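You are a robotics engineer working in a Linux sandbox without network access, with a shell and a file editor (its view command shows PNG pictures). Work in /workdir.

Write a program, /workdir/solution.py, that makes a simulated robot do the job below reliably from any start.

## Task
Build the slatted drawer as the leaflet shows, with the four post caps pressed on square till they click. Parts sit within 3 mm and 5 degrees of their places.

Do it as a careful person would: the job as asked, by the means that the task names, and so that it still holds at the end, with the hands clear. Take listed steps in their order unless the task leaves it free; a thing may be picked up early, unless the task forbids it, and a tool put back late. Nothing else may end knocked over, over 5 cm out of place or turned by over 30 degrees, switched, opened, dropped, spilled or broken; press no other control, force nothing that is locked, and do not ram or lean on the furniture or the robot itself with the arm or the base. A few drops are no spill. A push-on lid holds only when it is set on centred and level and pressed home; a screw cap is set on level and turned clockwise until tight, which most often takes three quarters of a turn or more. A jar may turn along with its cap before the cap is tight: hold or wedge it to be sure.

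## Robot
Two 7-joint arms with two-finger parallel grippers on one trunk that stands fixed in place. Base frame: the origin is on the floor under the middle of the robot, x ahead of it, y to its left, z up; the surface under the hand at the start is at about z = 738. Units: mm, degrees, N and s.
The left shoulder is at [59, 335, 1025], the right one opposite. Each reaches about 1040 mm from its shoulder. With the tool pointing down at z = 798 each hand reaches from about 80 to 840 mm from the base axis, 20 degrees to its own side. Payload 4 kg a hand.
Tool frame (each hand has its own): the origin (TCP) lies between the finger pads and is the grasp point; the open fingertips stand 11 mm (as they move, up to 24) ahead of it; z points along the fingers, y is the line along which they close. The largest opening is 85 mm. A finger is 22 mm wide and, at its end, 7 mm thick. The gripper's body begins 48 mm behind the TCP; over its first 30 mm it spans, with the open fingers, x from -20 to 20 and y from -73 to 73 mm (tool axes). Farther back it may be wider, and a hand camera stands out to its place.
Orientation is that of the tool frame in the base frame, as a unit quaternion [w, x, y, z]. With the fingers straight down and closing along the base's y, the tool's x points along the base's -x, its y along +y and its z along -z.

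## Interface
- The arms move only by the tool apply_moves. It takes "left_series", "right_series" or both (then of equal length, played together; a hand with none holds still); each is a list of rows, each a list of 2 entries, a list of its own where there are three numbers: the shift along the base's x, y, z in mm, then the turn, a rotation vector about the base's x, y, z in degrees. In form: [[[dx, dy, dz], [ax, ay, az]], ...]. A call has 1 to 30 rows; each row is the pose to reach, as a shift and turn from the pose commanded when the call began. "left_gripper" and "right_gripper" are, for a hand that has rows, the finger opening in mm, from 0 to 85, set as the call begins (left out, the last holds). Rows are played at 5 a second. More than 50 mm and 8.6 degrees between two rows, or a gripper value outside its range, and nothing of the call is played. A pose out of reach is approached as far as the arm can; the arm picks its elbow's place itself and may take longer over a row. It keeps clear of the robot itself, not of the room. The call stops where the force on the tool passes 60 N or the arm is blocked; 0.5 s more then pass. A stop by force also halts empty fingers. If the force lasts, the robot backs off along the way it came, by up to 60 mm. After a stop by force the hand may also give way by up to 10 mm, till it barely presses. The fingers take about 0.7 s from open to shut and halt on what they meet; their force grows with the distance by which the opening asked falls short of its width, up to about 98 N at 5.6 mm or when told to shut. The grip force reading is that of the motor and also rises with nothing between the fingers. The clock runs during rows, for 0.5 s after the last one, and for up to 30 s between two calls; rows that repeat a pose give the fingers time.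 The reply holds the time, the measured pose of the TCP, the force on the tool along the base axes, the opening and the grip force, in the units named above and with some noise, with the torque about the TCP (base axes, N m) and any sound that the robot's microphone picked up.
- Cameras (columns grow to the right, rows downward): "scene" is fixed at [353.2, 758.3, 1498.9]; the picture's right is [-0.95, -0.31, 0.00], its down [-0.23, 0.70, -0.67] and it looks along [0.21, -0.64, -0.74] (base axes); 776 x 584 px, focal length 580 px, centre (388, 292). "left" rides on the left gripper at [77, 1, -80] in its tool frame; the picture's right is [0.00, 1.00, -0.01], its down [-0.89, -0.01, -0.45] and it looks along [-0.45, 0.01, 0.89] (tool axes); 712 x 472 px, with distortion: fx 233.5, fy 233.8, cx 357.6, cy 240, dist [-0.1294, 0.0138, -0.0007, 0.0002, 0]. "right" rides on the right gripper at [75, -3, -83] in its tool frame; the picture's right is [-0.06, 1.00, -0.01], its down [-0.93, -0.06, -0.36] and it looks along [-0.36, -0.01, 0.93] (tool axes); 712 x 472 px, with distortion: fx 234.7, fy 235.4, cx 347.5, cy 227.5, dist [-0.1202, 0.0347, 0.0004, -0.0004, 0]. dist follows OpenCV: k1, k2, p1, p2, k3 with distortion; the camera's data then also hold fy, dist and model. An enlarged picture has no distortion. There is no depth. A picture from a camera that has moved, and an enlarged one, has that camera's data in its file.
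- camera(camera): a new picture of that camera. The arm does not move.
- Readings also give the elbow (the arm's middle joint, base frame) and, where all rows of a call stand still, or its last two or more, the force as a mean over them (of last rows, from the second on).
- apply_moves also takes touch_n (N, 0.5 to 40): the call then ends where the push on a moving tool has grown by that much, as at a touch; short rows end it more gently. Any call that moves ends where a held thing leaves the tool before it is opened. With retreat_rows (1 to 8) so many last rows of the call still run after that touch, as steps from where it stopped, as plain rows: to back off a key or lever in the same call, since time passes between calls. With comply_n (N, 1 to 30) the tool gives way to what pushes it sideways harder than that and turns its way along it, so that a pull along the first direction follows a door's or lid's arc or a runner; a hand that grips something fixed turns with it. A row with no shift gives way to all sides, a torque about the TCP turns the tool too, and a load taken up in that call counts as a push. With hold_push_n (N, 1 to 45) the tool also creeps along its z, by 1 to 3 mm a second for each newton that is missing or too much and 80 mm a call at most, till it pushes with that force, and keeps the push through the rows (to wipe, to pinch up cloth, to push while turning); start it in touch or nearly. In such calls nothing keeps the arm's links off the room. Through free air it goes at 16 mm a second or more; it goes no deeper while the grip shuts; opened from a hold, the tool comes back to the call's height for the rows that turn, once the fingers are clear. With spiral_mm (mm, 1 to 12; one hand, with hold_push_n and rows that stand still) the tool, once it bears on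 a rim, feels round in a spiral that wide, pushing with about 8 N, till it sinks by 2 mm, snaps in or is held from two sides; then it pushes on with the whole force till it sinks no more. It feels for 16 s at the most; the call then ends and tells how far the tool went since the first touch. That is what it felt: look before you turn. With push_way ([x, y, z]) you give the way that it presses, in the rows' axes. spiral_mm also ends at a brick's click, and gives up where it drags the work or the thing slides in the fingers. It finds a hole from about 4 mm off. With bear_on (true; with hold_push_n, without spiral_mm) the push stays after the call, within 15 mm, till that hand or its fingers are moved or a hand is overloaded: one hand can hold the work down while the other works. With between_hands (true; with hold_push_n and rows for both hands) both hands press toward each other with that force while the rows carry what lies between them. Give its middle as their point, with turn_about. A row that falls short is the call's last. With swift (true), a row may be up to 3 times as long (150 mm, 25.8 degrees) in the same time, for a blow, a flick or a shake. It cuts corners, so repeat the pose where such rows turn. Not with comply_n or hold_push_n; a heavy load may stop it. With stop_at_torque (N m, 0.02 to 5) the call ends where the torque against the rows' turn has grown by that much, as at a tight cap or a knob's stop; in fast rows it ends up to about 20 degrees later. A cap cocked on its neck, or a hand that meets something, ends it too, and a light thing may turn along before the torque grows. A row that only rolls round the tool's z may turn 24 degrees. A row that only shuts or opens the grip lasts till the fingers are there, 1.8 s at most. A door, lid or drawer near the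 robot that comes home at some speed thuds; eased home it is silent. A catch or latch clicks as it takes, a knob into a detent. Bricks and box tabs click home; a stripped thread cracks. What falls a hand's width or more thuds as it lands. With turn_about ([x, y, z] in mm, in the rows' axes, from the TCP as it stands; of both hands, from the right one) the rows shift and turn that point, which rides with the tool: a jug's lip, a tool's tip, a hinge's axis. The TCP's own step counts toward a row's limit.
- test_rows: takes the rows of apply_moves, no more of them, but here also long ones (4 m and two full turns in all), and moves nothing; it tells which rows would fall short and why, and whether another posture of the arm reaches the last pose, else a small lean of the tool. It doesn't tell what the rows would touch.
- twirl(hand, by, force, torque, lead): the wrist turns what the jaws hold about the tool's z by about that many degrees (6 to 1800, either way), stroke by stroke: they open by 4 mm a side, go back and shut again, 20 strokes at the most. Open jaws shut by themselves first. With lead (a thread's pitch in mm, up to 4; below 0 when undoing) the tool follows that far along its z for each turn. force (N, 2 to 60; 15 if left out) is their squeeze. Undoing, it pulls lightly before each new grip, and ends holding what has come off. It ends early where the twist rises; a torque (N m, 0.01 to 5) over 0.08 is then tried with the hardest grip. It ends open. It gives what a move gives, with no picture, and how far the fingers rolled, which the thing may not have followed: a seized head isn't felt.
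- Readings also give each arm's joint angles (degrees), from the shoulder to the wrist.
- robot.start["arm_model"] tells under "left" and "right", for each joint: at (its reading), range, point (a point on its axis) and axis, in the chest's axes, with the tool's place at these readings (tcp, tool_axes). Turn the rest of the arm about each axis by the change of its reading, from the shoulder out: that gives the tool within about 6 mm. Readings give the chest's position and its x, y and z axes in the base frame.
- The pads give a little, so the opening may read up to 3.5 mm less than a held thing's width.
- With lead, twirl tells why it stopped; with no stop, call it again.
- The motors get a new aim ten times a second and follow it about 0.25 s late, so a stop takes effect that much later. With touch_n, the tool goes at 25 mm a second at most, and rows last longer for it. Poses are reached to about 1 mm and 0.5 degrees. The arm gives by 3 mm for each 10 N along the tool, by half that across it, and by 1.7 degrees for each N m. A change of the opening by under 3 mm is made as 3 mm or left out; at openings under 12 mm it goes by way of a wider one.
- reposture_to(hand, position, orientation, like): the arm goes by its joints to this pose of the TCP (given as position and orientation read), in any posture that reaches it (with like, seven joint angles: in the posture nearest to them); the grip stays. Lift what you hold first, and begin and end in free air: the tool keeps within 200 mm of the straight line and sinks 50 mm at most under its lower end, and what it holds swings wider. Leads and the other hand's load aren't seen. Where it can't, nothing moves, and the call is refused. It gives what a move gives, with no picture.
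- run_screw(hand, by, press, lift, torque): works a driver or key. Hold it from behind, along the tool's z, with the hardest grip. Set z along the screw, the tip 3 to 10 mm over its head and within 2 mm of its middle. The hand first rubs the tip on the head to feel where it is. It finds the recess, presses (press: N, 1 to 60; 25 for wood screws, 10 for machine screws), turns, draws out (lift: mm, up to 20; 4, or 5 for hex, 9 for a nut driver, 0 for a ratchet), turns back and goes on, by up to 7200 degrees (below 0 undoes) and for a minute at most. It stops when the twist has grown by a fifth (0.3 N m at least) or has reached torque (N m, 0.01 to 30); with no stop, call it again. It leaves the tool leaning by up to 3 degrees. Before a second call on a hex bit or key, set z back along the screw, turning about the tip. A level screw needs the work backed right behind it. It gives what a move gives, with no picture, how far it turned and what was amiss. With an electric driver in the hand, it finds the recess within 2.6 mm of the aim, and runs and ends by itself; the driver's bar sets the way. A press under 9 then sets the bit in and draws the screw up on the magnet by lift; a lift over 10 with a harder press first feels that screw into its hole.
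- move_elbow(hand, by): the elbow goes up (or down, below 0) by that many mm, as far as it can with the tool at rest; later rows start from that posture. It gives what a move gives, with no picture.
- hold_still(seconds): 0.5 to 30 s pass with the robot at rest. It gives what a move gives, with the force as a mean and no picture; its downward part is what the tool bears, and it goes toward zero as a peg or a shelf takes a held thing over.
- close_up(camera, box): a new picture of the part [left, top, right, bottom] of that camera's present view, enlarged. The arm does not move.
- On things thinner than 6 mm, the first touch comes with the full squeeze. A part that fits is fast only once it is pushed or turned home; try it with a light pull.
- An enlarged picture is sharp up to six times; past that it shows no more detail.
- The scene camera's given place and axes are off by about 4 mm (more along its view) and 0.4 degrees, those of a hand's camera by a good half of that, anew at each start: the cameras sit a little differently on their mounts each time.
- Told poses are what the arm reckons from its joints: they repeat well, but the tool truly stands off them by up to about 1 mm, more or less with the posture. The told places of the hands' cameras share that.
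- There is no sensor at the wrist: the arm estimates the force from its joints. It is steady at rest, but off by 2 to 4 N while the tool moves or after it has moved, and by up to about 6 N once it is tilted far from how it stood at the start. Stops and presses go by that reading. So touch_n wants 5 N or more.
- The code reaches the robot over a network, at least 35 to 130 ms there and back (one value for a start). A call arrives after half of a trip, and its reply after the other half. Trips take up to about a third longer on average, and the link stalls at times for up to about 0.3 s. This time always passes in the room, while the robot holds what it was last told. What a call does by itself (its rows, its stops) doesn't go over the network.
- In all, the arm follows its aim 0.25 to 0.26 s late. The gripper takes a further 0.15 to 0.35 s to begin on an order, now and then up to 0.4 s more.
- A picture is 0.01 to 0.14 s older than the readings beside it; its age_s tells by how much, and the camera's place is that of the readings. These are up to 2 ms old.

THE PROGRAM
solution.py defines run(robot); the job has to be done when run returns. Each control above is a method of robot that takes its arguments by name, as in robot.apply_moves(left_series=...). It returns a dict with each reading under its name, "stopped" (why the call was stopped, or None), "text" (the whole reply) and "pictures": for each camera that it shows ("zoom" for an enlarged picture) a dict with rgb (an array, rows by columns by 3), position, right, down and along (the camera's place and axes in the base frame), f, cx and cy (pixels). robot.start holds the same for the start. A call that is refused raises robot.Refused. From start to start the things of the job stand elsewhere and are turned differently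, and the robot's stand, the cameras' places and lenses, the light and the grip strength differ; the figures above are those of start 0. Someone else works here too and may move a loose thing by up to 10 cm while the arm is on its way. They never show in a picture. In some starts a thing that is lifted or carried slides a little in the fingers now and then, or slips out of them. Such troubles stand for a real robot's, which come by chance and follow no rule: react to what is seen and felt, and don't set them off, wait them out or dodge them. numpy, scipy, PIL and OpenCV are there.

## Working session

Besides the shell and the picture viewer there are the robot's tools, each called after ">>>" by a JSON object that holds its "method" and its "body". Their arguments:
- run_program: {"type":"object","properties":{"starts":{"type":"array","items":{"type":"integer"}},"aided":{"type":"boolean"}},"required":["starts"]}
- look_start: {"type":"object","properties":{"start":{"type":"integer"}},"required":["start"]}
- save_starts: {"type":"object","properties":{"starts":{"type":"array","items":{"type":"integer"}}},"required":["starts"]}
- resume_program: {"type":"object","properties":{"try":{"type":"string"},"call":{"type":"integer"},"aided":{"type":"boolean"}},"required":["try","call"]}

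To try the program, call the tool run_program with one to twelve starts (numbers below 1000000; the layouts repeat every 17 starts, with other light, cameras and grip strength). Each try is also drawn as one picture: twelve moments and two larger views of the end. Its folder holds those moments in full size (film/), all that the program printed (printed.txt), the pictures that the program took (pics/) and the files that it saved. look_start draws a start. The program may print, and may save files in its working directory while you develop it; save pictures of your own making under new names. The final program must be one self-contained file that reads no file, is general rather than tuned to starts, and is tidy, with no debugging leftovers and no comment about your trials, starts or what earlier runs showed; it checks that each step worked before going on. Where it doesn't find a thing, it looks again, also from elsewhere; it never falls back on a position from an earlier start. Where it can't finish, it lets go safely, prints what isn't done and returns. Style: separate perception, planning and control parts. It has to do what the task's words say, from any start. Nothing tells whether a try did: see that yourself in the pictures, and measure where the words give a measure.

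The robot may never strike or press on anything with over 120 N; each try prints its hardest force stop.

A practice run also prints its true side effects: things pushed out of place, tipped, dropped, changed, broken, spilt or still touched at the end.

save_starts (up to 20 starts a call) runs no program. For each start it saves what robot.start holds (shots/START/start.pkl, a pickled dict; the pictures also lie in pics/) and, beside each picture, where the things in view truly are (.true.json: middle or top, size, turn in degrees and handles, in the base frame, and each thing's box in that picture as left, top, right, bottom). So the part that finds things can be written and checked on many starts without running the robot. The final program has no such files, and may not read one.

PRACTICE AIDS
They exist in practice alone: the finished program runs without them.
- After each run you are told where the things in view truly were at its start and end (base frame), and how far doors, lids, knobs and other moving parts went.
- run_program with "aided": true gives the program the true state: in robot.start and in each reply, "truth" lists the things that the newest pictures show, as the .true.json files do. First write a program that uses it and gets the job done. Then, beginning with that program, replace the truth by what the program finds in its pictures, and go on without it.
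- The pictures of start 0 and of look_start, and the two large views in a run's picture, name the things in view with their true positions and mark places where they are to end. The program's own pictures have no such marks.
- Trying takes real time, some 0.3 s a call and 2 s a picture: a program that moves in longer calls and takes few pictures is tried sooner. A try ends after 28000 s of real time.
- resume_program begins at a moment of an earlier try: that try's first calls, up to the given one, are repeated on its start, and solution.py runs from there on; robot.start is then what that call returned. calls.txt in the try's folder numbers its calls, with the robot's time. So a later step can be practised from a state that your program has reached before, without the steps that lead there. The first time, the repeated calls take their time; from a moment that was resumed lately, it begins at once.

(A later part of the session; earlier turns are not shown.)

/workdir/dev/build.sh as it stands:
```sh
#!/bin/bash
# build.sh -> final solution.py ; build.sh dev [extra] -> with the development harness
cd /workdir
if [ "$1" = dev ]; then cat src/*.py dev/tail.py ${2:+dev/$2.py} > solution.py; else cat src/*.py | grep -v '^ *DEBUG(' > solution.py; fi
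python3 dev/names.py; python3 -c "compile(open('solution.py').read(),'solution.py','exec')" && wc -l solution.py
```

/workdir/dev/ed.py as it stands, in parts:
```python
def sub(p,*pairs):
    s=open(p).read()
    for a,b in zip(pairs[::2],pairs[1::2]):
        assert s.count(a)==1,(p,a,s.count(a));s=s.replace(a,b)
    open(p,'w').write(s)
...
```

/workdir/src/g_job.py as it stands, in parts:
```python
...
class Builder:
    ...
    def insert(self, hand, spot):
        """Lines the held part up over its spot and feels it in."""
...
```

```bash
cd /workdir && cat src/e_planning.py src/f_control.py
```

```text
# ======================================================================================
# Planning
# ======================================================================================

ROW_SHIFT, ROW_TURN = 42.0, 7.8     # the longest row in free air
HOVER = 20.0                        # a carried part waits this far over its opening
MEETING_HEIGHT = 270.0              # over the table, where the hands meet
STANDOFF = 70.0                     # a hand nears the other one in a straight line from this far
LOOK = 22.0                         # the fingertips wait this far over a part


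class Arm:
    """What one arm can reach, judged in its elbow-up posture."""
    UPPER, FORE, HAND = 420.8, 314.4, 309.5
    FAR, NEAR, ZENITH = 724.0, 275.0, 370.0

    def __init__(self, side, start):
        self.sign = 1 if side == "left" else -1
        self.shoulder = np.add(start["arm_model"][side]["point"][1], start["chest position"])

    def wrist(self, pose):
        return pose[:3, 3] - self.HAND * pose[:3, 2] - self.shoulder

    def posture(self, pose):
        """The seven joint angles."""
        wrist, upper, fore = self.wrist(pose), self.UPPER, self.FORE
        span = np.clip(norm(wrist), upper - fore + 1, upper + fore - 1)
        rise = np.degrees(np.arccos((upper ** 2 + span ** 2 - fore ** 2) / (2 * upper * span)))
        bend = np.degrees(np.arccos((span ** 2 - upper ** 2 - fore ** 2) / (2 * upper * fore)))
        pitch = angle_between(Z, wrist) - rise
        rest = turn(-(pitch + bend) * Y) @ turn(-heading(wrist) * Z) @ pose[:3, :3]
        return np.array([-self.sign * heading(wrist), pitch, 0, bend, self.sign * heading(rest[:, 2]),
                         angle_between(Z, rest[:, 2]), -self.sign * heading(rest[2])])

    def span(self, height):
        """How near and how far from the shoulder's axis the wrist may be at a height.

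        The near limit also keeps the upper arm off the vertical, where the shoulder would flip.
        """
        far, near, zenith = (np.sqrt(max(radius ** 2 - rise ** 2, 0)) for radius, rise in (
            (self.FAR, height), (self.NEAR, height), (self.ZENITH, height - self.UPPER)))
        return max(near, zenith), far

    def clamp(self, pose):
        """The nearest pose at the same height that is in reach."""
        wrist = self.wrist(pose)
        out = wrist * (X + Y)
        return shifted(pose, unit(out) * np.clip(norm(out), *self.span(wrist[2])) - out)

    def strain(self, pose):
        """A cost that grows toward the arm's limits and is infinite beyond them."""
        wrist = self.wrist(pose)
        near, far = self.span(wrist[2])
        slack = min(norm(wrist[:2]) - near, far - norm(wrist[:2]))
        if slack < 0:
            return np.inf
        swivel, bend, roll = np.abs(self.posture(pose)[4:])
        if swivel > 110 or not 15 < bend < 111 or roll > 152:
            return np.inf
        return 2 * ramp(slack, 25, 0) + 2 * ramp(roll, 110, 152) + 2 * ramp(bend, 30, 15)

    def poses_between(self, start, goal, roll):
        """Closely spaced poses that keep the last joint, now at `roll`, within its range."""
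        def coordinates(pose, roll):
            lean, spin = lean_and_spin(pose[:3, :3])
            near = heading(self.wrist(pose)) - self.sign * roll
            return np.array([*pose[:3, 3], *lean, near + wrap(spin - near)])

        a, b = coordinates(start, roll), coordinates(goal, self.posture(goal)[6])
        count = int(max(norm(b[:3] - a[:3]) / 30, norm(b[3:] - a[3:]) / 8)) + 2
        return [tool_pose(c[:3], c[6], c[3:6]) for c in np.linspace(a, b, count)]


class Solid:
    """Boxes, with points along their edges, for measuring clearances."""

    def __init__(self, boxes):
        self.boxes = boxes
        self.extents = np.array([np.sort(box.corners(), axis=0)[[0, -1]] for box in boxes])
        self.points = np.vstack([box.outline(np.clip(box.half.min() / 2, 4, 12)) for box in boxes])

    @staticmethod
    def hand(gap, held=None):
        """A hand and what it holds, in the tool frame."""
        return Solid(finger_boxes(gap) + HOUSING_BOXES + (held.boxes() if held else []))

    def clearance(self, other, pose, enough=30.0):
        """The least distance, up to `enough`, to `other` placed at `pose`."""
        for solid, points in ((self, carry(pose, other.points)), (other, carry(inverse(pose), self.points))):
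            low, high = solid.extents[:, 0] - max(enough, 0), solid.extents[:, 1] + max(enough, 0)
            points = points[np.all((points > low.min(axis=0)) & (points < high.max(axis=0)), axis=1)]
            if len(points):
                near = np.all((points.max(axis=0) > low) & (points.min(axis=0) < high), axis=1)
                enough = min([enough] + [solid.boxes[k].distance(points).min() for k in np.flatnonzero(near)])
        return enough


@cache
def gripping_hand(opening, width):
    """The room that a hand needs to close from `opening` on `width`, in the tool frame."""
    return Solid(finger_boxes(opening) + finger_boxes(width) + HOUSING_BOXES)


def room_of(bodies, boxes=()):
    return Solid([*boxes, *(box for body in bodies
                            for box in (body.boxes() if body.kind in (POST, LONG, SHORT) else [body.bounds()]))])


def plan_route(arm, start, goal, roll, hull, room, floor):
    """Poses up, across and down again, with `hull` above `floor` and clear of `room`."""
    across = arm.poses_between(start, goal, roll)
    arch = np.sin(np.linspace(0, np.pi, len(across)))
    routes = []
    for rise, pull in ((0, 0), (40, 0), (0, 90), (40, 160), (90, 60), (150, 0), (150, 120)):
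        lifts = [max(0, floor + rise - carry(pose, hull.points)[:, 2].min()) for pose in across]
        route = [raised(start, lift) for lift in np.arange(25, lifts[0] - 10, 25)]
        route += [shifted(pose, lift * Z - pull * bow * X) for pose, lift, bow in zip(across, lifts, arch)]
        route += [raised(goal, lift) for lift in np.arange(25, lifts[-1] - 10, 25)[::-1]]
        route = [arm.clamp(pose) for pose in route]
        wanted = min(room.clearance(hull, pose, 25.0) for pose in (start, goal))
        spare = min(room.clearance(hull, pose) for pose in route) - wanted
        routes.append((spare, route + [goal]))
        if spare > -1:
            break
    return max(routes, key=lambda pair: pair[0])[1]


def pace(path):
    """Rows along a path that start and end gently."""
    steps = [max(np.divide(difference(a, b), (ROW_SHIFT, ROW_TURN))) for a, b in zip(path, path[1:])]
    marks = np.cumsum([0, *steps]) + 1e-6 * np.arange(len(path))
    for count in itertools.count(1):
        speeds = np.minimum(1, 0.35 * np.minimum(np.arange(count) + 1, count - np.arange(count)))
        if speeds.sum() >= marks[-1]:
            break
    places = np.interp(np.cumsum(speeds) / speeds.sum() * marks[-1], marks, np.arange(len(path)))
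    return [blend(path[int(at)], path[int(np.ceil(at))], at % 1) for at in places]


@dataclass
class Grip:
    """A way to hold a part: the tool's pose in the part's frame."""
    pose: np.ndarray
    width: float
    opening: float
    cost: float


GRIP_FLOOR = {POST: 66.5, LONG: 22.0, SHORT: 22.0, DIVIDER: 53.0, CAP: 2.5}
GRIP_WIDTH = {POST: 26.0, LONG: 8.0, SHORT: 8.0, DIVIDER: 8.0, CAP: 30.0}
GRIP_OFFSETS = {LONG: (0, 22, -22, 55, -55), SHORT: (0, 22, -22), DIVIDER: (0, 22, -22)}
PAD = 11.0      # half a finger's width


def grips_on(part):
    """Grips from above, tilted about the line along which the fingers close."""
    width, own = GRIP_WIDTH[part.kind] * part.scale, Solid(part.at(np.eye(4)).boxes())
    housing = Solid(HOUSING_BOXES)
    spins = (0, 180) if part.kind in GRIP_OFFSETS else (0, 90, 180, 270)
    grips = []
    for spin, tilt, offset in itertools.product(spins, range(-40, 41, 10), GRIP_OFFSETS.get(part.kind, (0,))):
        lean = turn(tilt * Y)
        level = GRIP_FLOOR[part.kind] * part.scale + PAD * np.abs(lean[2]).sum()
        pose = (upright(0, 0, level, spin) @ frame(offset * part.scale * X, lean @ FINGERS_DOWN)
                @ frame((PAD - fingertip(width)) * Z))
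        if own.clearance(housing, pose) > 5:
            grips.append(Grip(pose, width, width + (14 if width < 15 else 18), abs(offset) / 8 + (tilt / 12) ** 2))
    return grips


def grips_round(part):
    """Grips from all sides, for a part that lies anyhow."""
    core, own, axes = part.at(np.eye(4)).core(), Solid(part.at(np.eye(4)).boxes()), np.eye(3)
    housing, grips = Solid(HOUSING_BOXES), []
    for closing, approach, along in itertools.permutations(range(3)):
        width, extent, slack = 2 * core.half[closing], 2 * core.half[approach], core.half[along] - PAD
        fingers, count = Solid(finger_boxes(width + 2)), int(slack / 16)
        depths = {min(extent - 2.2, 2 * PAD), np.clip(extent - 2.2, 1.4 * PAD, 2 * PAD)} if width < 81 else ()
        for depth, way, spin, tilt, step in itertools.product(
                depths, (1, -1), (1, -1), range(-45, 46, 15), range(-count, count + 1)):
            y, z, lean = spin * axes[closing], way * axes[approach], turn(tilt * Y)
            offset = step * slack / max(count, 1)
            inward = depth - extent / 2 - PAD * np.abs(lean[2]).sum()
            pose = (core.pose @ frame(offset * axes[along] + inward * z, np.column_stack([np.cross(y, z), y, z]) @ lean)
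                    @ frame((PAD - fingertip(width)) * Z))
            if own.clearance(fingers, pose, 1) > 0 and own.clearance(housing, pose, 6) > 5:
                cost = abs(offset) / 25 + (tilt / min(depth, 15)) ** 2 + 15 / depth
                grips.append(Grip(pose, width, min(width + 11, 85), cost))
    return sorted(grips, key=lambda grip: grip.cost)


def clear_height(spot):
    """How far over `spot` a part is free of it."""
    return HOVER + (spot.depth * spot.base.scale if spot and spot.base else 0)


@dataclass
class Transfer:
    hand: object    # None where the part already stands as it should
    part: Body
    grip: Grip
    spot: Spot
    seat: Spot      # the seat that this fills; None for a stopover
    cost: float


class Planner:
    """Chooses hands, grips and, where no grip serves at both ends, a place to regrip."""
    REGRIP_COST = 10.0

    def __init__(self, scene, hands, kind, grips=None):
        self.scene, self.hands = scene, hands
        self.grips = grips or grips_on(Body(kind, np.eye(4), scene.scale))
        self.rooms, self.crowdings, self.tables = {}, {}, {}

    def crowding(self, pose, grip, part):
        """A cost that grows as the hand that grips a part at `pose` nears things other than `part`."""
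        tool, hull = pose @ grip.pose, gripping_hand(grip.opening, grip.width)
        key = (tuple(np.round(tool[:3], 2).flat), part)
        if key not in self.crowdings:
            if part not in self.rooms:
                self.rooms[part] = room_of(self.scene.apart_from([part]))
            clear = self.rooms[part].clearance(hull, tool)
            low = carry(tool, hull.points)[:, 2].min() - self.scene.table
            self.crowdings[key] = 12 / clear if clear > 2 and low > 0.5 else np.inf
        return self.crowdings[key]

    def strains(self, pose, lift):
        """For each hand and grip, the cost of holding a part at `pose` and `lift` higher."""
        return np.array([[grip.cost + max(hand.arm.strain(raised(pose @ grip.pose, up)) for up in (0, lift))
                          for grip in self.grips] for hand in self.hands])

    def costs(self, pose, lift, part):
        key = (pose.tobytes(), lift, part)
        if key not in self.tables:
            table = self.strains(pose, lift)
            for k in np.flatnonzero(np.isfinite(table).any(axis=0)):
                table[:, k] += self.crowding(pose, self.grips[k], part)
            self.tables[key] = table
        return self.tables[key]

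    def pick_costs(self, part):
        if part not in self.scene.bodies:
            return np.zeros(1)
        return self.costs(part.pose, max(clear_height(part.spot), 55), part)

    def put_costs(self, part, spot):
        close = part in self.scene.bodies and norm(part.pose[:3, 3] - spot.pose[:3, 3]) < 150
        return self.costs(spot.pose, max(clear_height(spot), 45), part if close else None)

    def transfer(self, part, spot, seat=None, rest=0.0):
        costs = self.pick_costs(part) + self.put_costs(part, spot) + rest
        hand, grip = np.unravel_index(np.argmin(costs), costs.shape)
        return Transfer(self.hands[hand], part, self.grips[grip], spot, seat, costs.min())

    def first_transfer(self, part, seat, regrip=True):
        """The first transfer on the cheapest way of `part` to `seat`."""
        goals = seat.turns(part.shape.symmetry)
        for goal in goals:
            if part.base is seat.base and max(difference(goal.pose, part.pose)) < 8:
                return Transfer(None, part, None, goal, seat, 0.0)
        ways = [self.transfer(part, goal, seat) for goal in goals]
        if regrip and min(way.cost for way in ways) > self.REGRIP_COST + self.pick_costs(part).min():
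            ends = np.min([self.put_costs(part, goal) for goal in goals], axis=0)
            for stop in self.scene.stopovers(seat):
                onward = (self.put_costs(part, stop) + ends).min() + self.REGRIP_COST
                ways.append(self.transfer(part, stop, None, onward))
        return min(ways, key=lambda way: way.cost)

    def next_transfers(self, parts, seats):
        """Shares `parts` out among `seats`; returns the first transfers that can be made now."""
        chosen = []
        for regrip in (False, True) if parts else ():
            ways = [[self.first_transfer(part, seat, regrip) for seat in seats] for part in parts]
            pairs = linear_sum_assignment([[min(way.cost, 1e3) ** 2 for way in row] for row in ways])
            chosen = [ways[i][k] for i, k in zip(*pairs)]
            if max(way.cost for way in chosen) < 1.5 * self.REGRIP_COST:
                break
        return [way for way in chosen
                if np.isfinite(way.cost) and self.scene.occupant(way.spot) in (None, way.part)]

    def put_by(self, part):
        """The easiest way of a part to a place where it can wait, if there is any."""
        ways = [self.transfer(part, spot) for spot in self.scene.stores(part.kind, part.middle())]
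        return min((way for way in ways if np.isfinite(way.cost)), key=lambda way: way.cost, default=None)


def meeting(arms, tools, height):
    """Where in mid-air a part lets two arms take their `tools` poses, given in its frame.

    Returns the strain and the part's pose. The hands come down from both sides in a V.
    """
    down = unit(sum(tool[:3, 2] for tool in tools))
    aside = unit(sum(-arm.sign * tool[:3, 2] for arm, tool in zip(arms, tools)))
    centred = frame(rotation=np.array([np.cross(down, aside), aside, -down])) @ frame(-tools[0][:3, 3])
    options = []
    for x, pitch, yaw in itertools.product((520, 440, 600), (-15, 0, -35), (0, 25, -25)):
        pose = frame((x, 0, height), turn(yaw * Z) @ turn(pitch * Y)) @ centred
< truncated lines 301-327 >
...take it with `grip`, if there is any."""
        hulls = [gripping_hand(each.opening, each.width) for each in (hold, grip)]
        if (55 < angle_between(hold.pose[:3, 2], grip.pose[:3, 2]) < 175
                and hulls[0].clearance(hulls[1], inverse(hold.pose) @ grip.pose, 4) > 2.5):
            strain, pose = meeting([giver.arm, taker.arm], [hold.pose, grip.pose], self.scene.table + MEETING_HEIGHT)
            if np.isfinite(strain):
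                return pose
        return None

    def hand_over(self, giver, hold, legs):
        """The other hand's grip and the part's pose for the first of so many hand-overs, or None."""
        taker = self.hands[giver is self.hands[0]]
        for grip in self.last_grips[taker] if legs == 1 else self.grips[:40]:
            pose = self.meet(giver, hold, taker, grip)
            if pose is not None and (legs == 1 or self.hand_over(taker, grip, legs - 1)):
                return grip, pose
        return None

    def pick_up(self):
        """The hand and the grip with which to take the part from where it lies, or None."""
        options = []
        for hand in self.hands:
            for grips, counts in ((self.last_grips[hand], (0,)), (self.grips, (1, 2))):
                costs = Planner(self.scene, [hand], self.part.kind, grips).pick_costs(self.part)[0]
                options += [(cost + 8 * legs, legs, hand, grip)
                            for cost, grip in zip(costs, grips) if np.isfinite(cost) for legs in counts]
        for cost, legs, hand, grip in sorted(options, key=lambda option: option[0])[:40]:
            if not legs or self.hand_over(hand, grip, legs):
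                DEBUG("  pick up", self.part.kind, hand.side, round(cost - 8 * legs, 1), "legs", legs, "width", round(grip.width), "lean", round(angle_between((self.part.pose @ grip.pose)[:3, 2], -Z)), len(options) // 2)
                return hand, grip
        return None


def side_views(board, pads):
    """Tool poses, in a held board's frame, from which a camera looks along the closing line of the `pads`."""
    middle = inverse(board.pose) @ frame(board.middle(), pads[:3, :3])
    return [middle @ frame(rotation=turn(face * X) @ turn(spin * Z)) @ frame((-36, 0, -150))
            for face in (90, -90) for spin in (0, 180)]


def free_slides(scene, part, ways, most):
    """The shortest paths, of up to `most` strides along `ways`, on which a fallen part meets nothing."""
    room, lying, middle = room_of(scene.apart_from([part])), room_of([part]), part.middle()
    squeeze = min(room.clearance(lying, frame(3 * Z)) - 2.5, 1)
    margin = min(within(scene.outline, middle), 80)
    paths, tried = [[np.zeros(3)]], {(0, 0, 0)}
    for path in paths:
        for shift in path[-1] + 15 * ways if len(path) <= most else ():
            if (tuple(np.round(shift)) not in tried and within(scene.outline, middle + shift) >= margin
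                    and room.clearance(lying, frame(shift + 3 * Z), 2) > squeeze):
                paths.append(path + [shift])
            tried.add(tuple(np.round(shift)))
    return paths[1:]


def ways_into_the_open(scene, arms, part):
    """Where fingertips can bear on a fallen part, each with a slide that gives it room; the best first."""
    box, up = part.bounds(), part.uppermost()
    middle, end = part.middle(), box.half.max() * box.pose[:3, np.argmax(box.half)]
    ways = turn(np.outer((0, 180, 90, 270), Z)) @ unit(end * (X + Y) + 1e-3 * X)
    if angle_between(up, Z) > 35 or part.foot() > scene.table + 4:
        # Fingers on its top would slip, or drag what it lies on: a short push frees one end instead.
        return [(middle - np.sign(end @ path[1]) * end - 1.6 * PAD * unit(path[1]), path)
                for path in free_slides(scene, part, ways[:2], 3)[::-1]]
    flat, options = part.levelled(), []
    room, laid = room_of(scene.apart_from([part])), room_of([flat])
    for path in free_slides(scene, part, ways, 24):
        clear = room.clearance(laid, frame(path[-1] + (scene.table - flat.foot()) * Z), 40)
        reach = min(norm((middle + path[-1] - arm.shoulder)[:2]) for arm in arms)
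        if clear > 2:
            options.append((len(path) + 250 / clear + ((reach - 440) / 100) ** 4, path))
    top = middle + (flat.top() - flat.foot()) / 2 * up
    return [(top, path) for _, path in sorted(options, key=lambda option: option[0])[:20]]


def fingertip_path(scene, hands, part, place, shifts):
    """The hand and its poses for setting shut fingertips at a `place` on `part` and moving them, or None."""
    room, options = room_of(scene.apart_from([part])), []
    leans = [np.zeros(3)] + [angle * turn(way * Z) @ X for angle in (14, 28) for way in range(0, 360, 45)]
    for hand, spin, lean in itertools.product(hands, range(0, 360, 30), leans):
        pose = backed(tool_pose(place, yaw_of(part.pose) + spin, lean), fingertip(0))
        path = [shifted(pose, shift) for shift in shifts]
        options.append((norm(lean) / 5 + max(map(hand.arm.strain, [raised(pose, 40), *path[::-3]])), hand, path))
    for cost, hand, path in sorted(options, key=lambda option: option[0]):
        if np.isfinite(cost) and all(room.clearance(gripping_hand(0, 0), pose, 4) > 3 for pose in path):
            return hand, path
    return None


def plan_drag(scene, hands, part):
    ways = ways_into_the_open(scene, [hand.arm for hand in hands], part)
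    return next(filter(None, (fingertip_path(scene, hands, part, *way) for way in ways)), None)


def slide_motions(start, goal):
    """Motions that take a body step by step from one upright pose to another."""
    shift, yaw = goal[:2, 3] - start[:2, 3], wrap(yaw_of(goal) - yaw_of(start))
    shares = np.linspace(0, 1, int(max(norm(shift) / 5, abs(yaw) / 2)) + 2)[1:]
    return [shifted(start @ upright(0, 0, 0, share * yaw), [*share * shift, 0]) @ inverse(start)
            for share in shares]


def rack_place(scene, hands, farthest):
    """Where to slide the rack so that its `farthest` part is in reach; None if it can stay."""
    group, planner = scene.group(farthest), Planner(scene, hands, farthest.kind)
    rack, room, load = group[0], room_of(scene.apart_from(group)), room_of(group)
    best, best_cost = None, planner.strains(farthest.pose, 55).min() - 7
    for distance, yaw in itertools.product(range(0, 140, 10), (0, 8, -8, 16, -16, 24, -24, 32, -32)):
        pose = rack.pose @ upright(0, -distance * np.sign(rack.pose[0, 1]), 0, yaw)
        motions, cost = slide_motions(rack.pose, pose), distance / 60 + abs(yaw) / 12
        if cost < best_cost:
            cost += planner.strains(motions[-1] @ farthest.pose, 55).min()
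        if cost < best_cost and min(room.clearance(load, motion) for motion in motions[::-3]) > 5:
            best, best_cost = pose, cost
    return best


# ======================================================================================
# Control
# ======================================================================================

class Trouble(Exception):
    """Something did not go as planned."""


class Hand:
    """Moves one arm, and remembers the pose that it was last told to take."""

    def __init__(self, robot, side):
        self.robot, self.side, self.reply = robot, side, robot.start
        self.arm, self.mount = Arm(side, robot.start), Mount()
        self.lens = robot.start["pictures"][side]
        self.camera = inverse(self.pose) @ camera_pose(self.lens)
        self.aim, self.opening = self.pose, 85.0
        self.load = None        # the part that it holds, in the tool frame
        self.grip = None        # how it took that part
        self.setbacks = 0       # how many it has had with that part
        self.clicked = False    # whether a click was heard since this was last reset

    def reading(self, name):
        return self.reply[f"{self.side}_{name}"]

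    @property
    def pose(self):
        w, x, y, z = self.reading("orientation")
        return frame(self.reading("position"), Rotation.from_quat([x, y, z, w]).as_matrix())

    @property
    def gap(self):
        return self.reading("finger_gap")

    @property
    def joints(self):
        return np.array(self.reading("joint angles"))

    def held(self):
        """The part that it holds, in the base frame."""
        return self.load.at(self.pose @ self.load.pose)

    def hold(self):
        """Its grip on the part that it holds, as that now lies."""
        return replace(self.grip, pose=inverse(self.load.pose))

    def boxes(self, housing=HOUSING_BOXES):
        return [box.placed(self.pose) for box in (*finger_boxes(self.gap), *housing)]

    def pads(self):
        """A frame between the finger pads, with y along their closing line, square to the held part."""
        closing, axes = self.pose[:3, 1], self.held().pose[:3, :3].T
        ahead = unit(np.cross(closing, max([*axes, *-axes], key=self.pose[:3, 2].dot)))
        return frame(carry(self.pose, (fingertip(self.gap) - PAD) * Z),
                     np.column_stack([ahead, closing, np.cross(ahead, closing)]))

    def look(self, points=None, blinds=()):
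        """An enlarged picture of `points`, or of all that the fingers leave in view."""
        size = np.array(np.shape(self.lens["rgb"])[1::-1])
        low, high = size * (0.085, 0), size * (0.915, 0.83)
        if points is not None:
            local = carry(inverse(self.pose @ self.camera), points)
            rays = np.clip(local[:, :2] / np.maximum(local[:, 2:], 1), -1.3, 1.3)
            square, (k1, k2) = (rays ** 2).sum(1, keepdims=True), self.lens.get("dist", (0, 0))[:2]
            pixels = (self.lens["cx"], self.lens["cy"]) + self.lens["f"] * rays * (1 + k1 * square + k2 * square ** 2)
            low = np.clip(pixels.min(axis=0) - 20, low, high - 120)
            high = np.clip(pixels.max(axis=0) + 20, low + 120, high)
        reply = self.robot.close_up(camera=self.side, box=[int(edge) for edge in (*low, *high)])
        return View(reply["pictures"]["zoom"], self.mount, [*self.boxes(housing=()), *blinds])

    def play(self, poses, opening=None, **options):
        """Plays poses as rows. Returns whether the arm was stopped on the way."""
        if opening is not None and opening != self.opening:
            options[f"{self.side}_gripper"] = self.opening = float(opening)
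        for some in np.array_split(np.array(poses), (len(poses) + 27) // 28):
            rows = [[(pose[:3, 3] - self.aim[:3, 3]).tolist(),
                     turn_vector(pose[:3, :3] @ self.aim[:3, :3].T).tolist()] for pose in some]
            self.reply = self.robot.apply_moves(**{f"{self.side}_series": rows}, **options)
            options.pop(f"{self.side}_gripper", None)
            self.clicked |= bool(re.search("heard.*(click|snap)", self.reply["text"]))
            if self.reply["stopped"]:
                reached = self.pose
                on_path = min(subdivide([self.aim, *some], 0.5, 0.5),
                              key=lambda pose: sum(difference(pose, reached)))
                self.aim = on_path if sum(difference(on_path, reached)) < 4 else reached
                return True
            self.aim = some[-1]
        return False

    def follow(self, poses, opening=None):
        """Goes through free air along poses."""
        for path in (poses, poses[-1:]):
            stopped = self.play([*pace([self.aim, *path]), path[-1]], opening)
            if stopped:
                self.set_fingers(self.opening)
            self.check_load()
            if stopped:
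                break
            arrived = np.all(np.less(difference(self.pose, self.aim), (2.5, 1.5)))
            self.aim = blend(self.aim, self.pose, 0.25 if arrived else 1.0)
            if arrived:
                return
        raise Trouble(f"the {self.side} hand did not get where it was sent")

    def feel(self, goal, force, stride=4.0):
        """Goes straight toward `goal`, and returns whether a touch ended that."""
        touched = self.play([*subdivide([self.aim, goal], stride, 2)[1:], goal], touch_n=force)
        self.check_load()
        return touched

    def wiggle(self, radius):
        """Pushes down lightly and rubs once round a small circle."""
        centre = raised(self.aim, self.pose[2, 3] - self.aim[2, 3] - 3.5)
        circle = [shifted(centre, radius * turn(angle * Z) @ X) for angle in range(0, 400, 30)]
        self.play([blend(self.aim, centre, 0.5), centre, *circle, centre])
        self.check_load()

    def press(self):
        """Presses down, harder each time, until it clicks; takes the push off after each try."""
        for force in (12, 20, 30, 40):
            if not self.clicked:
                touch = self.aim
                self.feel(raised(touch, -1.1 * force), force, 2)
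                DEBUG("  pressed", force, self.clicked, np.round(self.pose[:3, 3] - touch[:3, 3], 1), self.reading("ft_force"), self.reply["stopped"] is not None)
                self.play(subdivide([self.aim, raised(touch, self.pose[2, 3] - touch[2, 3])], 10, 2)[1:])
        return self.clicked

    def set_fingers(self, opening):
        self.play([self.aim] * 3, opening)

    def clasp(self, part, grip):
        """Feels its way in to a part and grips it. Returns the part as it lies in the tool frame."""
        tool = part.pose @ grip.pose
        if self.feel(tool, 7) and self.feel(tool, 9) and carry(inverse(tool), self.pose[:3, 3])[2] < -4:
            raise Trouble(f"the fingers met something over a {part.kind}")
        self.set_fingers(0)
        self.grip, self.setbacks = grip, 0
        DEBUG("  gripped", self.gap, round(grip.width, 1), self.reading("grasp_force"), self.reading("ft_force"))
        if not -4 < self.gap - grip.width < 2:
            raise Trouble(f"the {self.side} hand's grip failed")
        return part.at(frame(carry(inverse(self.pose), tool[:3, 3]) * (X + Z)) @ inverse(grip.pose))

    def withdraw(self, opening, distance):
        """Opens the fingers and backs off along them."""
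        self.load = None
        self.set_fingers(opening)
        self.follow([self.arm.clamp(backed(self.aim, distance))])

    def check_load(self):
        if self.load and self.gap < self.grip.width - 5:
            kind, self.load = self.load.kind, None
            raise Trouble(f"a {kind} slipped out of the {self.side} hand")

    def relax(self):
        """Brings an elbow that has drifted aside back up, in free air."""
        easy = self.arm.posture(self.aim)
        if np.abs(self.joints - easy).max() > 40:
            x, y, z, w = Rotation.from_matrix(self.aim[:3, :3]).as_quat().tolist()
            try:
                self.reply = self.robot.reposture_to(hand=self.side, position=self.aim[:3, 3].tolist(),
                                                     orientation=[w, x, y, z], like=easy.tolist())
            except self.robot.Refused:
                self.reply = self.robot.move_elbow(hand=self.side, by=200)
            self.aim = self.pose
```

```bash
cd /workdir && cat dev/tail.py dev/sum.sh dev/story.sh dev/ed.py dev/x5.py dev/x6.py
```

```text
# ---------------- development harness ----------------
import pickle, time, traceback, os
_state = dict(t=0, n=0, truth=[], pic=0)
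_log = None
def DEBUG(*a):
    print('%3d %6.1f' % (_state['n'], _state['t']), *a, file=_log, flush=True)
def TWIST(T): return '[%.1f %.1f %.1f | %.1f %.1f %.1f]' % (*T[:3, 3], *turn_vector(T[:3, :3]))
def MOTION(M, body): return TWIST(frame(carry(M, body.middle()) - body.middle(), M[:3, :3]))
def CHECK(body, axes=np.eye(4)):
    T = [t for t in _state['truth'] if t['name'] == body.kind]
    if T:
        t = min(T, key=lambda t: norm(body.middle() - t['centre']))
        if norm(body.middle() - t['centre']) < 28:
            return 'err(%.1f %.1f %.1f, %.1f tilt %s)' % (*(body.middle() - t['centre']) @ axes[:3, :3], wrap(yaw_of(body.pose) - t['yaw'], body.shape.symmetry), t['tilt'])
    return 'at(%.0f %.0f %.0f, %.0f)' % (*body.middle(), yaw_of(body.pose))
def VERDICT():
    T = _state['truth']; b = [t for t in T if t['name'] == BOTTOM]
    if not b: return 'no truth'
    b = b[0]; sc = sum(b['size'][:2]) / 430
    B = Body(BOTTOM, upright(*b['centre'][:2], b['centre'][2] + 9 * sc, b['yaw']), sc); out = []
    seats = [s for step in building_steps(B) for s in step]
    for t in T:
        if t['name'] in KIT:
            m = min((Body(s.kind, s.pose, sc) for s in seats if s.kind == t['name']), key=lambda m: norm(m.middle() - t['centre']))
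            out.append((round(norm(m.middle() - t['centre']), 1), round(abs(wrap(yaw_of(m.pose) - t['yaw'], m.shape.symmetry))), t['tilt'], t['name']))
    return 'n=%d worst shift %s yaw %s tilt %s' % (len(out), *[' '.join(map(str, (max(out, key=lambda o: o[k])[k], max(out, key=lambda o: o[k])[3]))) for k in range(3)])
def TRUESCALE(): return ['true %.4f %s' % (sum(t['size'][:2]) / 430, t['foot_top_z']) for t in _state['truth'] if t['name'] == BOTTOM]
def SHOW(*a): return ''
_plain = ('left_', 'right_', 'chest', 't:', 'left joints allow', 'right joints allow')
class Taped:
    def __init__(s, robot):
        s.robot = robot; s.start = robot.start; s.Refused = robot.Refused; s.tape = open('tape.pkl', 'wb'); s.keep('start', {}, robot.start)
    def keep(s, name, kw, r):
        r = dict(r); r['pictures'] = {k: dict(p, rgb=cv2.imencode('.png', np.asarray(p['rgb'], 'u1'))[1]) for k, p in r.get('pictures', {}).items()}
        if name == 'close_up': r['snap'] = snapshot()
        pickle.dump((name, kw, r), s.tape); s.tape.flush(); note(name, kw, r)
    def __getattr__(s, name):
        def call(**kw):
            try: r = getattr(s.robot, name)(**kw)
            except s.Refused as e:
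                DEBUG('REFUSED', name, e); pickle.dump((name, kw, str(e)), s.tape); raise
            s.keep(name, kw, r); return r
        return call
def snapshot():
    import sys
    f = sys._getframe(); names = []; B = None; loc = {}
    while f:
        if isinstance(f.f_locals.get('self'), Builder):
            B = f.f_locals['self']; names.append(f.f_code.co_name)
            for k in ('part', 'spot'):
                if k in f.f_locals: loc.setdefault(k, f.f_locals[k])
        f = f.f_back
    if B is None: return None
    S = B.scene; ix = lambda b: S.bodies.index(b) if b in S.bodies else None
    sp = lambda s: s and (s.kind, ix(s.base), s.local.copy(), s.depth)
    return dict(where=names, table=S.table, scale=S.scale, outline=S.outline, part=ix(loc.get('part')), spot=sp(loc.get('spot')),
                bodies=[(b.kind, b.pose.copy(), b.scale, sp(b.spot), b in S.built.values()) for b in S.bodies],
                hands={h.side: (h.mount.correction.copy(), h.load and (h.load.kind, h.load.pose.copy()), h.pose, h.gap) for h in B.hands})
def note(name, kw, r):
    _state['n'] += name != 'start'; _state['t'] = r.get('t', _state['t'])
    if r.get('truth'): _state['truth'] = r['truth']
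    odd = [l for l in r['text'].split('\n') if l and not l.startswith(_plain) and 'as much as was asked' not in l]
    if name not in ('close_up', 'camera', 'start') and (odd or name != 'apply_moves'): DEBUG('   !', name, ' / '.join(odd)[:300])
_run = run
def run(robot):
    global _log
    _log = open('log.txt', 'w'); c0 = time.process_time()
    try: _run(Taped(robot))
    except Exception: DEBUG(traceback.format_exc()); print(traceback.format_exc()[-300:])
    DEBUG('END cpu', round(time.process_time() - c0), VERDICT())
#!/bin/bash
for r in /workdir/runs/$1*; do echo "== ${r##*/} snaps $(grep -c 'heard: snap' $r/log.txt) $(grep END $r/log.txt | cut -c16-)"; grep -E "TROUBLE|!|side view|Error|REFUSED|HANDOVER|admit|pick up|close in" $r/log.txt | grep -vE "heard: (snap|thud)$|reposture_to $" | sed -E 's/side view \[[^]]*\]/side view/; s/; the commanded.*//' | cut -c1-150; done
#!/bin/bash
for p in "$@"; do for r in /workdir/runs/$p*; do echo "== ${r##*/}"; grep -E "TROUBLE|!|side view|examine|Error|Enough:|REFUSED|HANDOVER|admit|pick up|close in|DRAG|dragged|TRANSFER" $r/log.txt | grep -vE "heard: (snap|thud)$|reposture_to $" | sed -E 's/side view \[[^]]*\]/side view/; s/; the commanded.*//; s/\] err\([^)]*\) err/] err/' | cut -c1-140 | head -${N:-30}; done; done
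def sub(p,*pairs):
    s=open(p).read()
    for a,b in zip(pairs[::2],pairs[1::2]):
        assert s.count(a)==1,(p,a,s.count(a));s=s.replace(a,b)
    open(p,'w').write(s)
def between(p,a,b,new):
    s=open(p).read();i=s.index(a);j=s.index(b,i) if b else len(s);open(p,'w').write(s[:i]+new+s[j:])

# experiment: lets some parts fall on their way, to exercise the recovery
_x = dict(n=Counter(), rng=None, armed=False); _pick = Builder.pick; _follow = Hand.follow
def pick(self, hand, part, grip):
    _pick(self, hand, part, grip)
    if _x['rng'] is None:
        rng = _x['rng'] = np.random.default_rng(int(self.scene.scale * 1e7))
        _x['plan'] = {k: rng.integers(KIT[k]) for k in rng.choice([POST, LONG, SHORT, DIVIDER, CAP], 3, replace=False)}; DEBUG('PLAN', _x['plan'])
    _x['armed'] = _x['plan'].get(part.kind) == _x['n'][part.kind]; _x['n'][part.kind] += 1
def follow(self, poses, opening=None):
    if _x['armed'] and self.load and len(poses) > 3:
        _x['armed'] = False; route = pace([self.aim, *poses]); k = _x['rng'].integers(2, max(3, len(route) - 3)); kind = self.load.kind
        self.play(route[:k]); self.load = None
        self.play(route[k:k + 3], min(85, self.grip.opening + 12)); self.set_fingers(0)
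        raise Trouble('INDUCED fall of a %s at %d/%d' % (kind, k, len(route)))
    _follow(self, poses, opening)
Builder.pick = pick; Hand.follow = follow

# experiment: goes on from the state that an earlier try had (for resume_program at an apply_moves of a survey)
import glob
_init = Builder.__init__
def _resumed(self, robot):
    now = robot.start
    for f in glob.glob('/workdir/dev/states/*.pkl'):
        t, position, start, s = pickle.load(open(f, 'rb'))
        if norm(np.subtract(position, now['left_position'] + now['right_position'])) < 1.5 and abs(t - now['t']) < 8: break
    else: raise RuntimeError('no state %s' % now['t'])
    DEBUG('STATE', f); robot.start = start; _init(self, robot); S = self.scene
    S.table, S.scale, S.outline = s['table'], s['scale'], s['outline']; S.bodies = [Body(*b[:3]) for b in s['bodies']]; S.bottom = S.bodies[0]
    self.steps = building_steps(S.bottom)
    for b, t in zip(S.bodies, s['bodies']):
        p = t[3]; b.spot = p and Spot(p[0], None if p[1] is None else S.bodies[p[1]], p[2], p[3])
        if t[4]: S.built[min((q for st in self.steps for q in st if q.kind == b.kind), key=lambda q: norm(q.pose[:3, 3] - b.pose[:3, 3]))] = b
    S.forget([b for i, b in enumerate(S.bodies) if any(o.coincides(b) for o in S.bodies[:i])])
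    for h in self.hands:
        h.reply = now; h.aim = h.pose; h.opening = h.gap; c, l, _, gap = s['hands'][h.side]; h.mount.correction = c
        if l: h.load = Body(*l, S.scale); h.grip = Grip(inverse(l[1]), gap, min(85, gap + 12), 0); h.opening = 0
Builder.__init__ = _resumed
class Enough(Exception): pass
_advance = Builder.advance
def advance(self, seats):
    if not self.scene.strays() and not any(self.scene.missing(k) for k in KIT): raise Enough('ALL PARTS ARE BACK')
    _advance(self, seats)
Builder.advance = advance
```

```bash
cd /workdir && cat src/d_scene.py; sed -n 296,330p src/e_planning.py
```

```text
# ---- Keeping track of the scene ------------------------------------------------------

def stands_in(part, spot):
    offset = carry(inverse(spot.pose), part.pose[:3, 3])
    return part.tilt() < 5 and np.all(np.abs(offset) < (40 if part.kind in BOARDS else 8, 8, 20))


def spot_of(part, fixture):
    """The slot of `fixture` in which `part` stands, if any."""
    return next((spot for spot in slots_of(fixture, part.kind) if stands_in(part, spot)), None)


class Scene:
    """What is known of the table and of the things on it."""

    def __init__(self):
        self.bodies, self.built = [], {}
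        self.bottom, self.scale = None, 1.0
        self.table, self.outline = 738.0, None

    def set_bottom(self, bottom):
        self.bodies = [bottom] + [body for body in self.bodies if body is not self.bottom]
        self.bottom, self.table, self.scale = bottom, bottom.foot(), bottom.scale

    def loose(self, kind):
        """The things of a kind that stand as the kit is laid out, or that wait in the drawer."""
        return [body for body in self.apart_from([*self.built.values(), *self.strays()]) if body.kind == kind]

    def strays(self):
        """The parts that lie where they fell."""
        return [part for part in self.bodies if part.kind in KIT and not part.base
                and (part.kind != CAP or part.tilt() > 3 or part.foot() > self.table + 3)]

    def group(self, body):
        """What `body` stands in, followed by all that stands in that."""
        base = body.base or body
        return [base] + [other for other in self.bodies if other.base is base]

    def apart_from(self, bodies):
        return [body for body in self.bodies if body not in bodies]

    def move(self, bodies, motion):
        for body in bodies:
            body.pose = motion @ body.pose

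    def calibrate(self, views, mounts, top):
        """Fits the cameras' mounts and the kit's size to the bottom, whose `top` was felt.

        Each view alone puts the bottom somewhere; the mounts' shifts and the size that
        reconcile these places are the start for a fit to all views at once.
        """
        count = 4 + 3 * len(mounts)
        rows = [np.eye(count)[2:3] * 3, np.eye(count)[3:] / 4]
        values, yaws = [[3 * top], np.zeros(count - 3)], []
        showing = [view for view in views if view.shows(self.bottom.bounds().outline(20), []).mean() > 0.55]
        for view in showing:
            alone = fit([self.bottom], [view], (9, 9, 9, 0.1, 0.1, 1), (12, 12, 15, 0, 0, 0))
            seen = alone.motion @ self.bottom.pose
            if alone.support > 0.6:
                rows.append(np.column_stack([np.eye(3), view.pose[:3, 3] - seen[:3, 3],
                                             *[-view.pose[:3, :3] * (view.mount is m) for m in mounts]]))
                values.append(seen[:3, 3])
                yaws.append(wrap(yaw_of(seen) - yaw_of(self.bottom.pose)))
        if len(yaws) < max(4, 0.85 * len(showing)):
            return False
        rows, values, weights = np.vstack(rows), np.concatenate(values), 1.0
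        for _ in range(6):
            answer = np.linalg.lstsq((rows.T * weights).T, values * weights)[0]
            weights = 1 / np.sqrt(1 + ((rows @ answer - values) / 2) ** 2)
        for mount, shift in zip(mounts, answer[4:].reshape(-1, 3)):
            mount.correction = mount.correction @ frame(shift)
        guess = Body(BOTTOM, upright(*answer[:2], top, yaw_of(self.bottom.pose) + np.median(yaws)),
                     self.scale * (1 + answer[3]))
        DEBUG("calibration start", round(guess.scale, 4), np.round(answer, 1), "top", top)
        fine = fit([guess], views, (5, 5, 0.3, 0, 0, 2), growth=0.03, mounts=mounts)
        for mount, correction in fine.corrections.items():
            mount.correction = correction
        self.set_bottom(Body(BOTTOM, fine.motion @ guess.pose, guess.scale * fine.growth))
        DEBUG("calibration", round(self.scale, 4), round(self.table, 1), round(fine.support, 2), *[TWIST(m.correction) for m in mounts], CHECK(self.bottom), TRUESCALE())
        return fine.support > 0.6

    def track(self, body, views, screens=()):
        """Follows a small shift of the group that `body` belongs to. False if it isn't there."""
        group = self.group(body)
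        self.move(group, frame((self.table - group[0].foot()) * Z))
        result = fit_resting(group, views, [*self.apart_from(group), *screens], 6, 3 if group[1:] else 6)
        DEBUG("  track", group[0].kind, round(result.support, 2), round(result.firmness, 2), MOTION(result.motion, body), np.round(result.spread[:3], 1), SHOW(views, group, result.motion, screens))
        if result.sound:
            self.move(group, result.motion)
        return result.sound

    def pinpoint(self, part, views):
        """Fits a standing part closely. False if it isn't there."""
        others = self.apart_from([part])
        slide = 6 if part.kind in BOARDS else 1.5
        result = fit([part], views, (slide, 1.5, 0, 0, 0, 3), (slide, 1.5, 0, 0, 0, 9 / slide), others)
        DEBUG("  pinpoint", part.kind, round(result.support, 2), round(result.firmness, 2), MOTION(result.motion, part), np.round(result.spread[:2], 1), CHECK(part.at(result.motion @ part.pose)), SHOW(views, [part], result.motion))
        if result.sound:
            self.move([part], result.motion)
        return result.sound

    def confirm(self, part, views):
        """Whether a part is seen to stand where it is thought to."""
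        result = fit([part], views, (0.7, 0.7, 1, 0.4, 0.4, 0.4), None, self.apart_from([part]))
        shift, angle = difference(result.motion @ part.bounds().pose, part.bounds().pose)
        DEBUG("  confirm", part.kind, round(result.support, 2), round(result.firmness, 2), round(shift, 1), round(angle, 1), CHECK(part), SHOW(views, [part], result.motion))
        return result.support > 0.48 and shift < 5.5 and angle < 4

    def grooves_agree(self, part, views):
        """Whether a post's grooves face as was thought; if not, its pose is put right."""
        if part.kind != POST:
            return True
        yaw, margin = groove_turn(part, views, self.apart_from([part]))
        if yaw and margin > 0.22:
            part.pose = part.pose @ upright(0, 0, 0, yaw)
            return False
        return True

    def forget(self, bodies):
        self.bodies = self.apart_from(bodies)
        self.built = {seat: part for seat, part in self.built.items() if part not in bodies}

    def review(self, views):
        """Follows what has shifted a little, and forgets what is no longer where it was."""
        self.forget(self.strays())
        if not self.track(self.bottom, views):
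            self.follow_bottom(views)
        for base in [body for body in self.bodies if not body.base and body.kind not in (BOTTOM, LEAFLET)]:
            if not self.track(base, views):
                self.forget(self.group(base))
        self.forget([part for part in self.bodies if part.base and not self.confirm(part, views)])

    def follow_bottom(self, views):
        """Finds the bottom anew after it was moved, with all that stands in it."""
        seen = find_bottom(views, self.table, self.scale, 0.7, 0)
        if seen:
            yaw = wrap(yaw_of(seen.pose) - yaw_of(self.bottom.pose), 180) + yaw_of(self.bottom.pose)
            self.move(self.group(self.bottom), upright(*seen.pose[:3, 3], yaw) @ inverse(self.bottom.pose))

    def take_stock(self, views, held=()):
        """Searches `views` for the parts that are neither known nor `held`, and for their fixtures."""
        if self.outline is None:
            self.outline = find_table(views, self.table, self.bottom.middle())
        for kind in FIXTURE_FOR:
            self.search(kind, views, held)
        for post in self.strays():
            if post.kind == POST:
                post.pose = post.pose @ upright(0, 0, 0, groove_turn(post, views, self.apart_from([post]))[0])
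        for kind in (HOLDER, LONG_RACK, SHORT_RACK):
            parts = [body for body in self.bodies if FIXTURE_FOR.get(body.kind) == kind and not body.base]
            if parts and not self.loose(kind):
                self.bodies += filter(None, [self.find_fixture(kind, parts, views)])
            for part, fixture in itertools.product(parts, self.loose(kind)):
                part.spot = spot_of(part, fixture)
            self.forget([part for part in parts if not part.base])
        self.search(CAP, views, held)
        for cap in self.loose(CAP):
            cap.pose = right_way_round(cap, views, ()).pose
        DEBUG("stock", *["\n   " + body.kind + " " + CHECK(body) for body in self.bodies])

    def missing(self, kind, held=()):
        return KIT[kind] - sum(body.kind == kind for body in (*self.bodies, *held))

    def search(self, kind, views, held):
        if missing := self.missing(kind, held):
            model = Body(kind, upright(0, 0, self.table + REST_HEIGHT[kind] * self.scale), self.scale)
            self.bodies += find(model, views, self.bodies, missing, self.outline)

    def suspects(self, kind, views, hints=()):
        return find_strays(Body(kind, np.eye(4), self.scale), views, self, hints)

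    def admit(self, part, views):
        """Takes a suspect on as a known part, if close `views` bear it out."""
        part, support = laid_level(right_way_round(part, views, self.bodies), views, self.bodies, self.table)
        DEBUG("  admit", part.kind, round(support, 2), round(part.tilt()), CHECK(part))
        if support > 0.75:
            seats = [seat for step in building_steps(self.bottom) for seat in step if seat.kind == part.kind]
            for spot in self.vacant(seats + self.slots(part.kind)):
                if stands_in(part, spot) and abs(part.pose[2, 3] - spot.pose[2, 3]) < 5:
                    part.spot = spot
            self.bodies.append(part)
        return support > 0.75

    def find_fixture(self, kind, parts, views):
        """Finds the holder or rack in which most of `parts` stand."""
        model, guesses = Body(kind, np.eye(4), self.scale), []
        for part in parts:
            yaws = [yaw_of(part.pose)]
            if kind == HOLDER:
                yaws = [heading(other.middle() - part.middle()) for other in parts if other is not part]
                yaws = yaws or [yaw_of(part.pose) + a + b for a in (0, 90) for b in (-6, 0, 6)]
            for yaw, slot in itertools.product(yaws, slots_of(model, part.kind)):
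                guess = model.at(upright(*part.pose[:2, 3], self.table, yaw) @ upright(*-slot.pose[:2, 3], 0))
                filled = sum(spot_of(other, guess) is not None for other in parts)
                if all(norm(guess.middle() - old.middle()) > 6 or abs(wrap(yaw - yaw_of(old.pose), 180)) > 3
                       for _, old in guesses):
                    guesses.append((filled, guess))
        most, best, best_score = max(filled for filled, _ in guesses), None, 0.8
        doubt = (2, 5, 0, 0, 0, 3) if kind == HOLDER else (6, 0, 0, 0, 0, 1)
        for guess in [guess for filled, guess in guesses if filled == most]:
            for along in (0,) if kind == HOLDER else (0, -11, 11, -22, 22):
                fixture = guess.at(guess.pose @ frame(along * X))
                result = fit([fixture], views, doubt, doubt, self.bodies)
                if result.support + result.firmness > best_score:
                    best, best_score = fixture.at(result.motion @ fixture.pose), result.support + result.firmness
        DEBUG("fixture", kind, most, round(best_score, 2), *[np.round(carry(inverse(best.pose), part.pose[:3, 3]) / self.scale) for part in parts if best])
        return best

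    def occupant(self, spot):
        return next((part for part in self.bodies if part.kind in KIT and stands_in(part, spot)), None)

    def vacant(self, spots):
        return [spot for spot in spots if not self.occupant(spot)]

    def free_places(self, near, radius, count):
        """Places on the table, between the known things and `radius` clear of them."""
        outline = cv2.convexHull(np.float32([body.pose[:2, 3] for body in self.bodies]))
        grid = np.array([(x, y, self.table + 10) for x in range(260, 720, 20) for y in range(-500, 520, 20)
                         if cv2.pointPolygonTest(outline, (x, y), False) >= 0]).reshape(-1, 3)
        clear = np.min([body.bounds().distance(grid) for body in self.bodies], axis=0)
        places = []
        for place in sorted(grid[clear > radius], key=lambda place: norm(place[:2] - near[:2])):
            if len(places) < count and all(norm(place - other) > 80 for other in places):
                places.append(place)
        return [place[:2] for place in places]

    def slots(self, kind):
        return [slot for fixture in self.loose(FIXTURE_FOR.get(kind)) for slot in slots_of(fixture, kind)]

    def stores(self, kind, near):
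        """Where a part can be put by: in its fixture or, for a cap, on the table `near` a place."""
        if kind == CAP:
            return [spot for place in self.free_places(near, 45, 4)
                    for spot in Spot(CAP, None, upright(*place, self.table), 0).turns(45)]
        return [spot for slot in self.vacant(self.slots(kind)) for spot in slot.turns(90 if kind == POST else 180)]

    def stopovers(self, seat):
        """Where a part on its way to `seat` can be set down and gripped anew."""
        spots = self.stores(seat.kind, np.array([450, seat.pose[1, 3] / 2]))
        alike = [spot for step in building_steps(self.bottom) for spot in step
                 if spot.kind == seat.kind != CAP and spot.depth == seat.depth]
        return spots + [spot for other in self.vacant(alike)
                        for spot in other.turns(90 if seat.kind == POST else 180)]
    aside = unit(sum(-arm.sign * tool[:3, 2] for arm, tool in zip(arms, tools)))
    centred = frame(rotation=np.array([np.cross(down, aside), aside, -down])) @ frame(-tools[0][:3, 3])
    options = []
    for x, pitch, yaw in itertools.product((520, 440, 600), (-15, 0, -35), (0, 25, -25)):
        pose = frame((x, 0, height), turn(yaw * Z) @ turn(pitch * Y)) @ centred
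        strain = sum(arm.strain(pose @ tool) for arm, tool in zip(arms, tools))
        if np.isfinite(strain):
            strain += sum(arm.strain(backed(pose @ tool, STANDOFF)) for arm, tool in zip(arms, tools))
        options.append((strain, pose))
        if strain < 0.5:
            break
    return min(options, key=lambda option: option[0])


class Relay:
    """Plans how a part goes from hand to hand until it is held so that it can be put in."""

    def __init__(self, scene, hands, part, seats):
        self.scene, self.hands, self.part = scene, hands, part
        self.grips = grips_round(part)
        planner = Planner(scene, hands, part.kind)
        stops = scene.stopovers(seats[0]) if seats else scene.stores(part.kind, part.middle())
        costs = np.min([np.full((len(hands), len(planner.grips)), np.inf),
                        *(planner.put_costs(part, goal) for seat in seats for goal in seat.turns(part.shape.symmetry)),
                        *(planner.put_costs(part, stop) + planner.REGRIP_COST for stop in stops)], axis=0)
        tops = part.at(np.eye(4)).ways_up()
        self.last_grips = {hand: [replace(planner.grips[k], pose=top.pose @ planner.grips[k].pose)
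                                  for k in np.argsort(row)[:30] if np.isfinite(row[k]) for top in tops]
                           for hand, row in zip(hands, costs)}

    def meet(self, giver, hold, taker, grip):
        """The part's pose in which `taker` can take it with `grip`, if there is any."""
        hulls = [gripping_hand(each.opening, each.width) for each in (hold, grip)]
        if (55 < angle_between(hold.pose[:3, 2], grip.pose[:3, 2]) < 175
                and hulls[0].clearance(hulls[1], inverse(hold.pose) @ grip.pose, 4) > 2.5):
```

```bash
cd /workdir && grep -n "ways\[:2\]" src/e_planning.py && python3 - <<'E'
import sys; sys.path.insert(0,'dev')
from ed import *
s=open('src/e_planning.py').read()
if 'ways[:2], 3)' in s: sub('src/e_planning.py','ways[:2], 3)','ways[:2], 4)')
E
dev/build.sh dev; ls runs | tail -5; df -h /workdir | tail -1; du -sh runs
```

```text
390:                for path in free_slides(scene, part, ways[:2], 3)[::-1]]
2550 solution.py
020_start16
021_start3
022_start6
023_start16
024_start16
/dev/vda        252G  9.1G   73G  12% /
7.6G	runs
```

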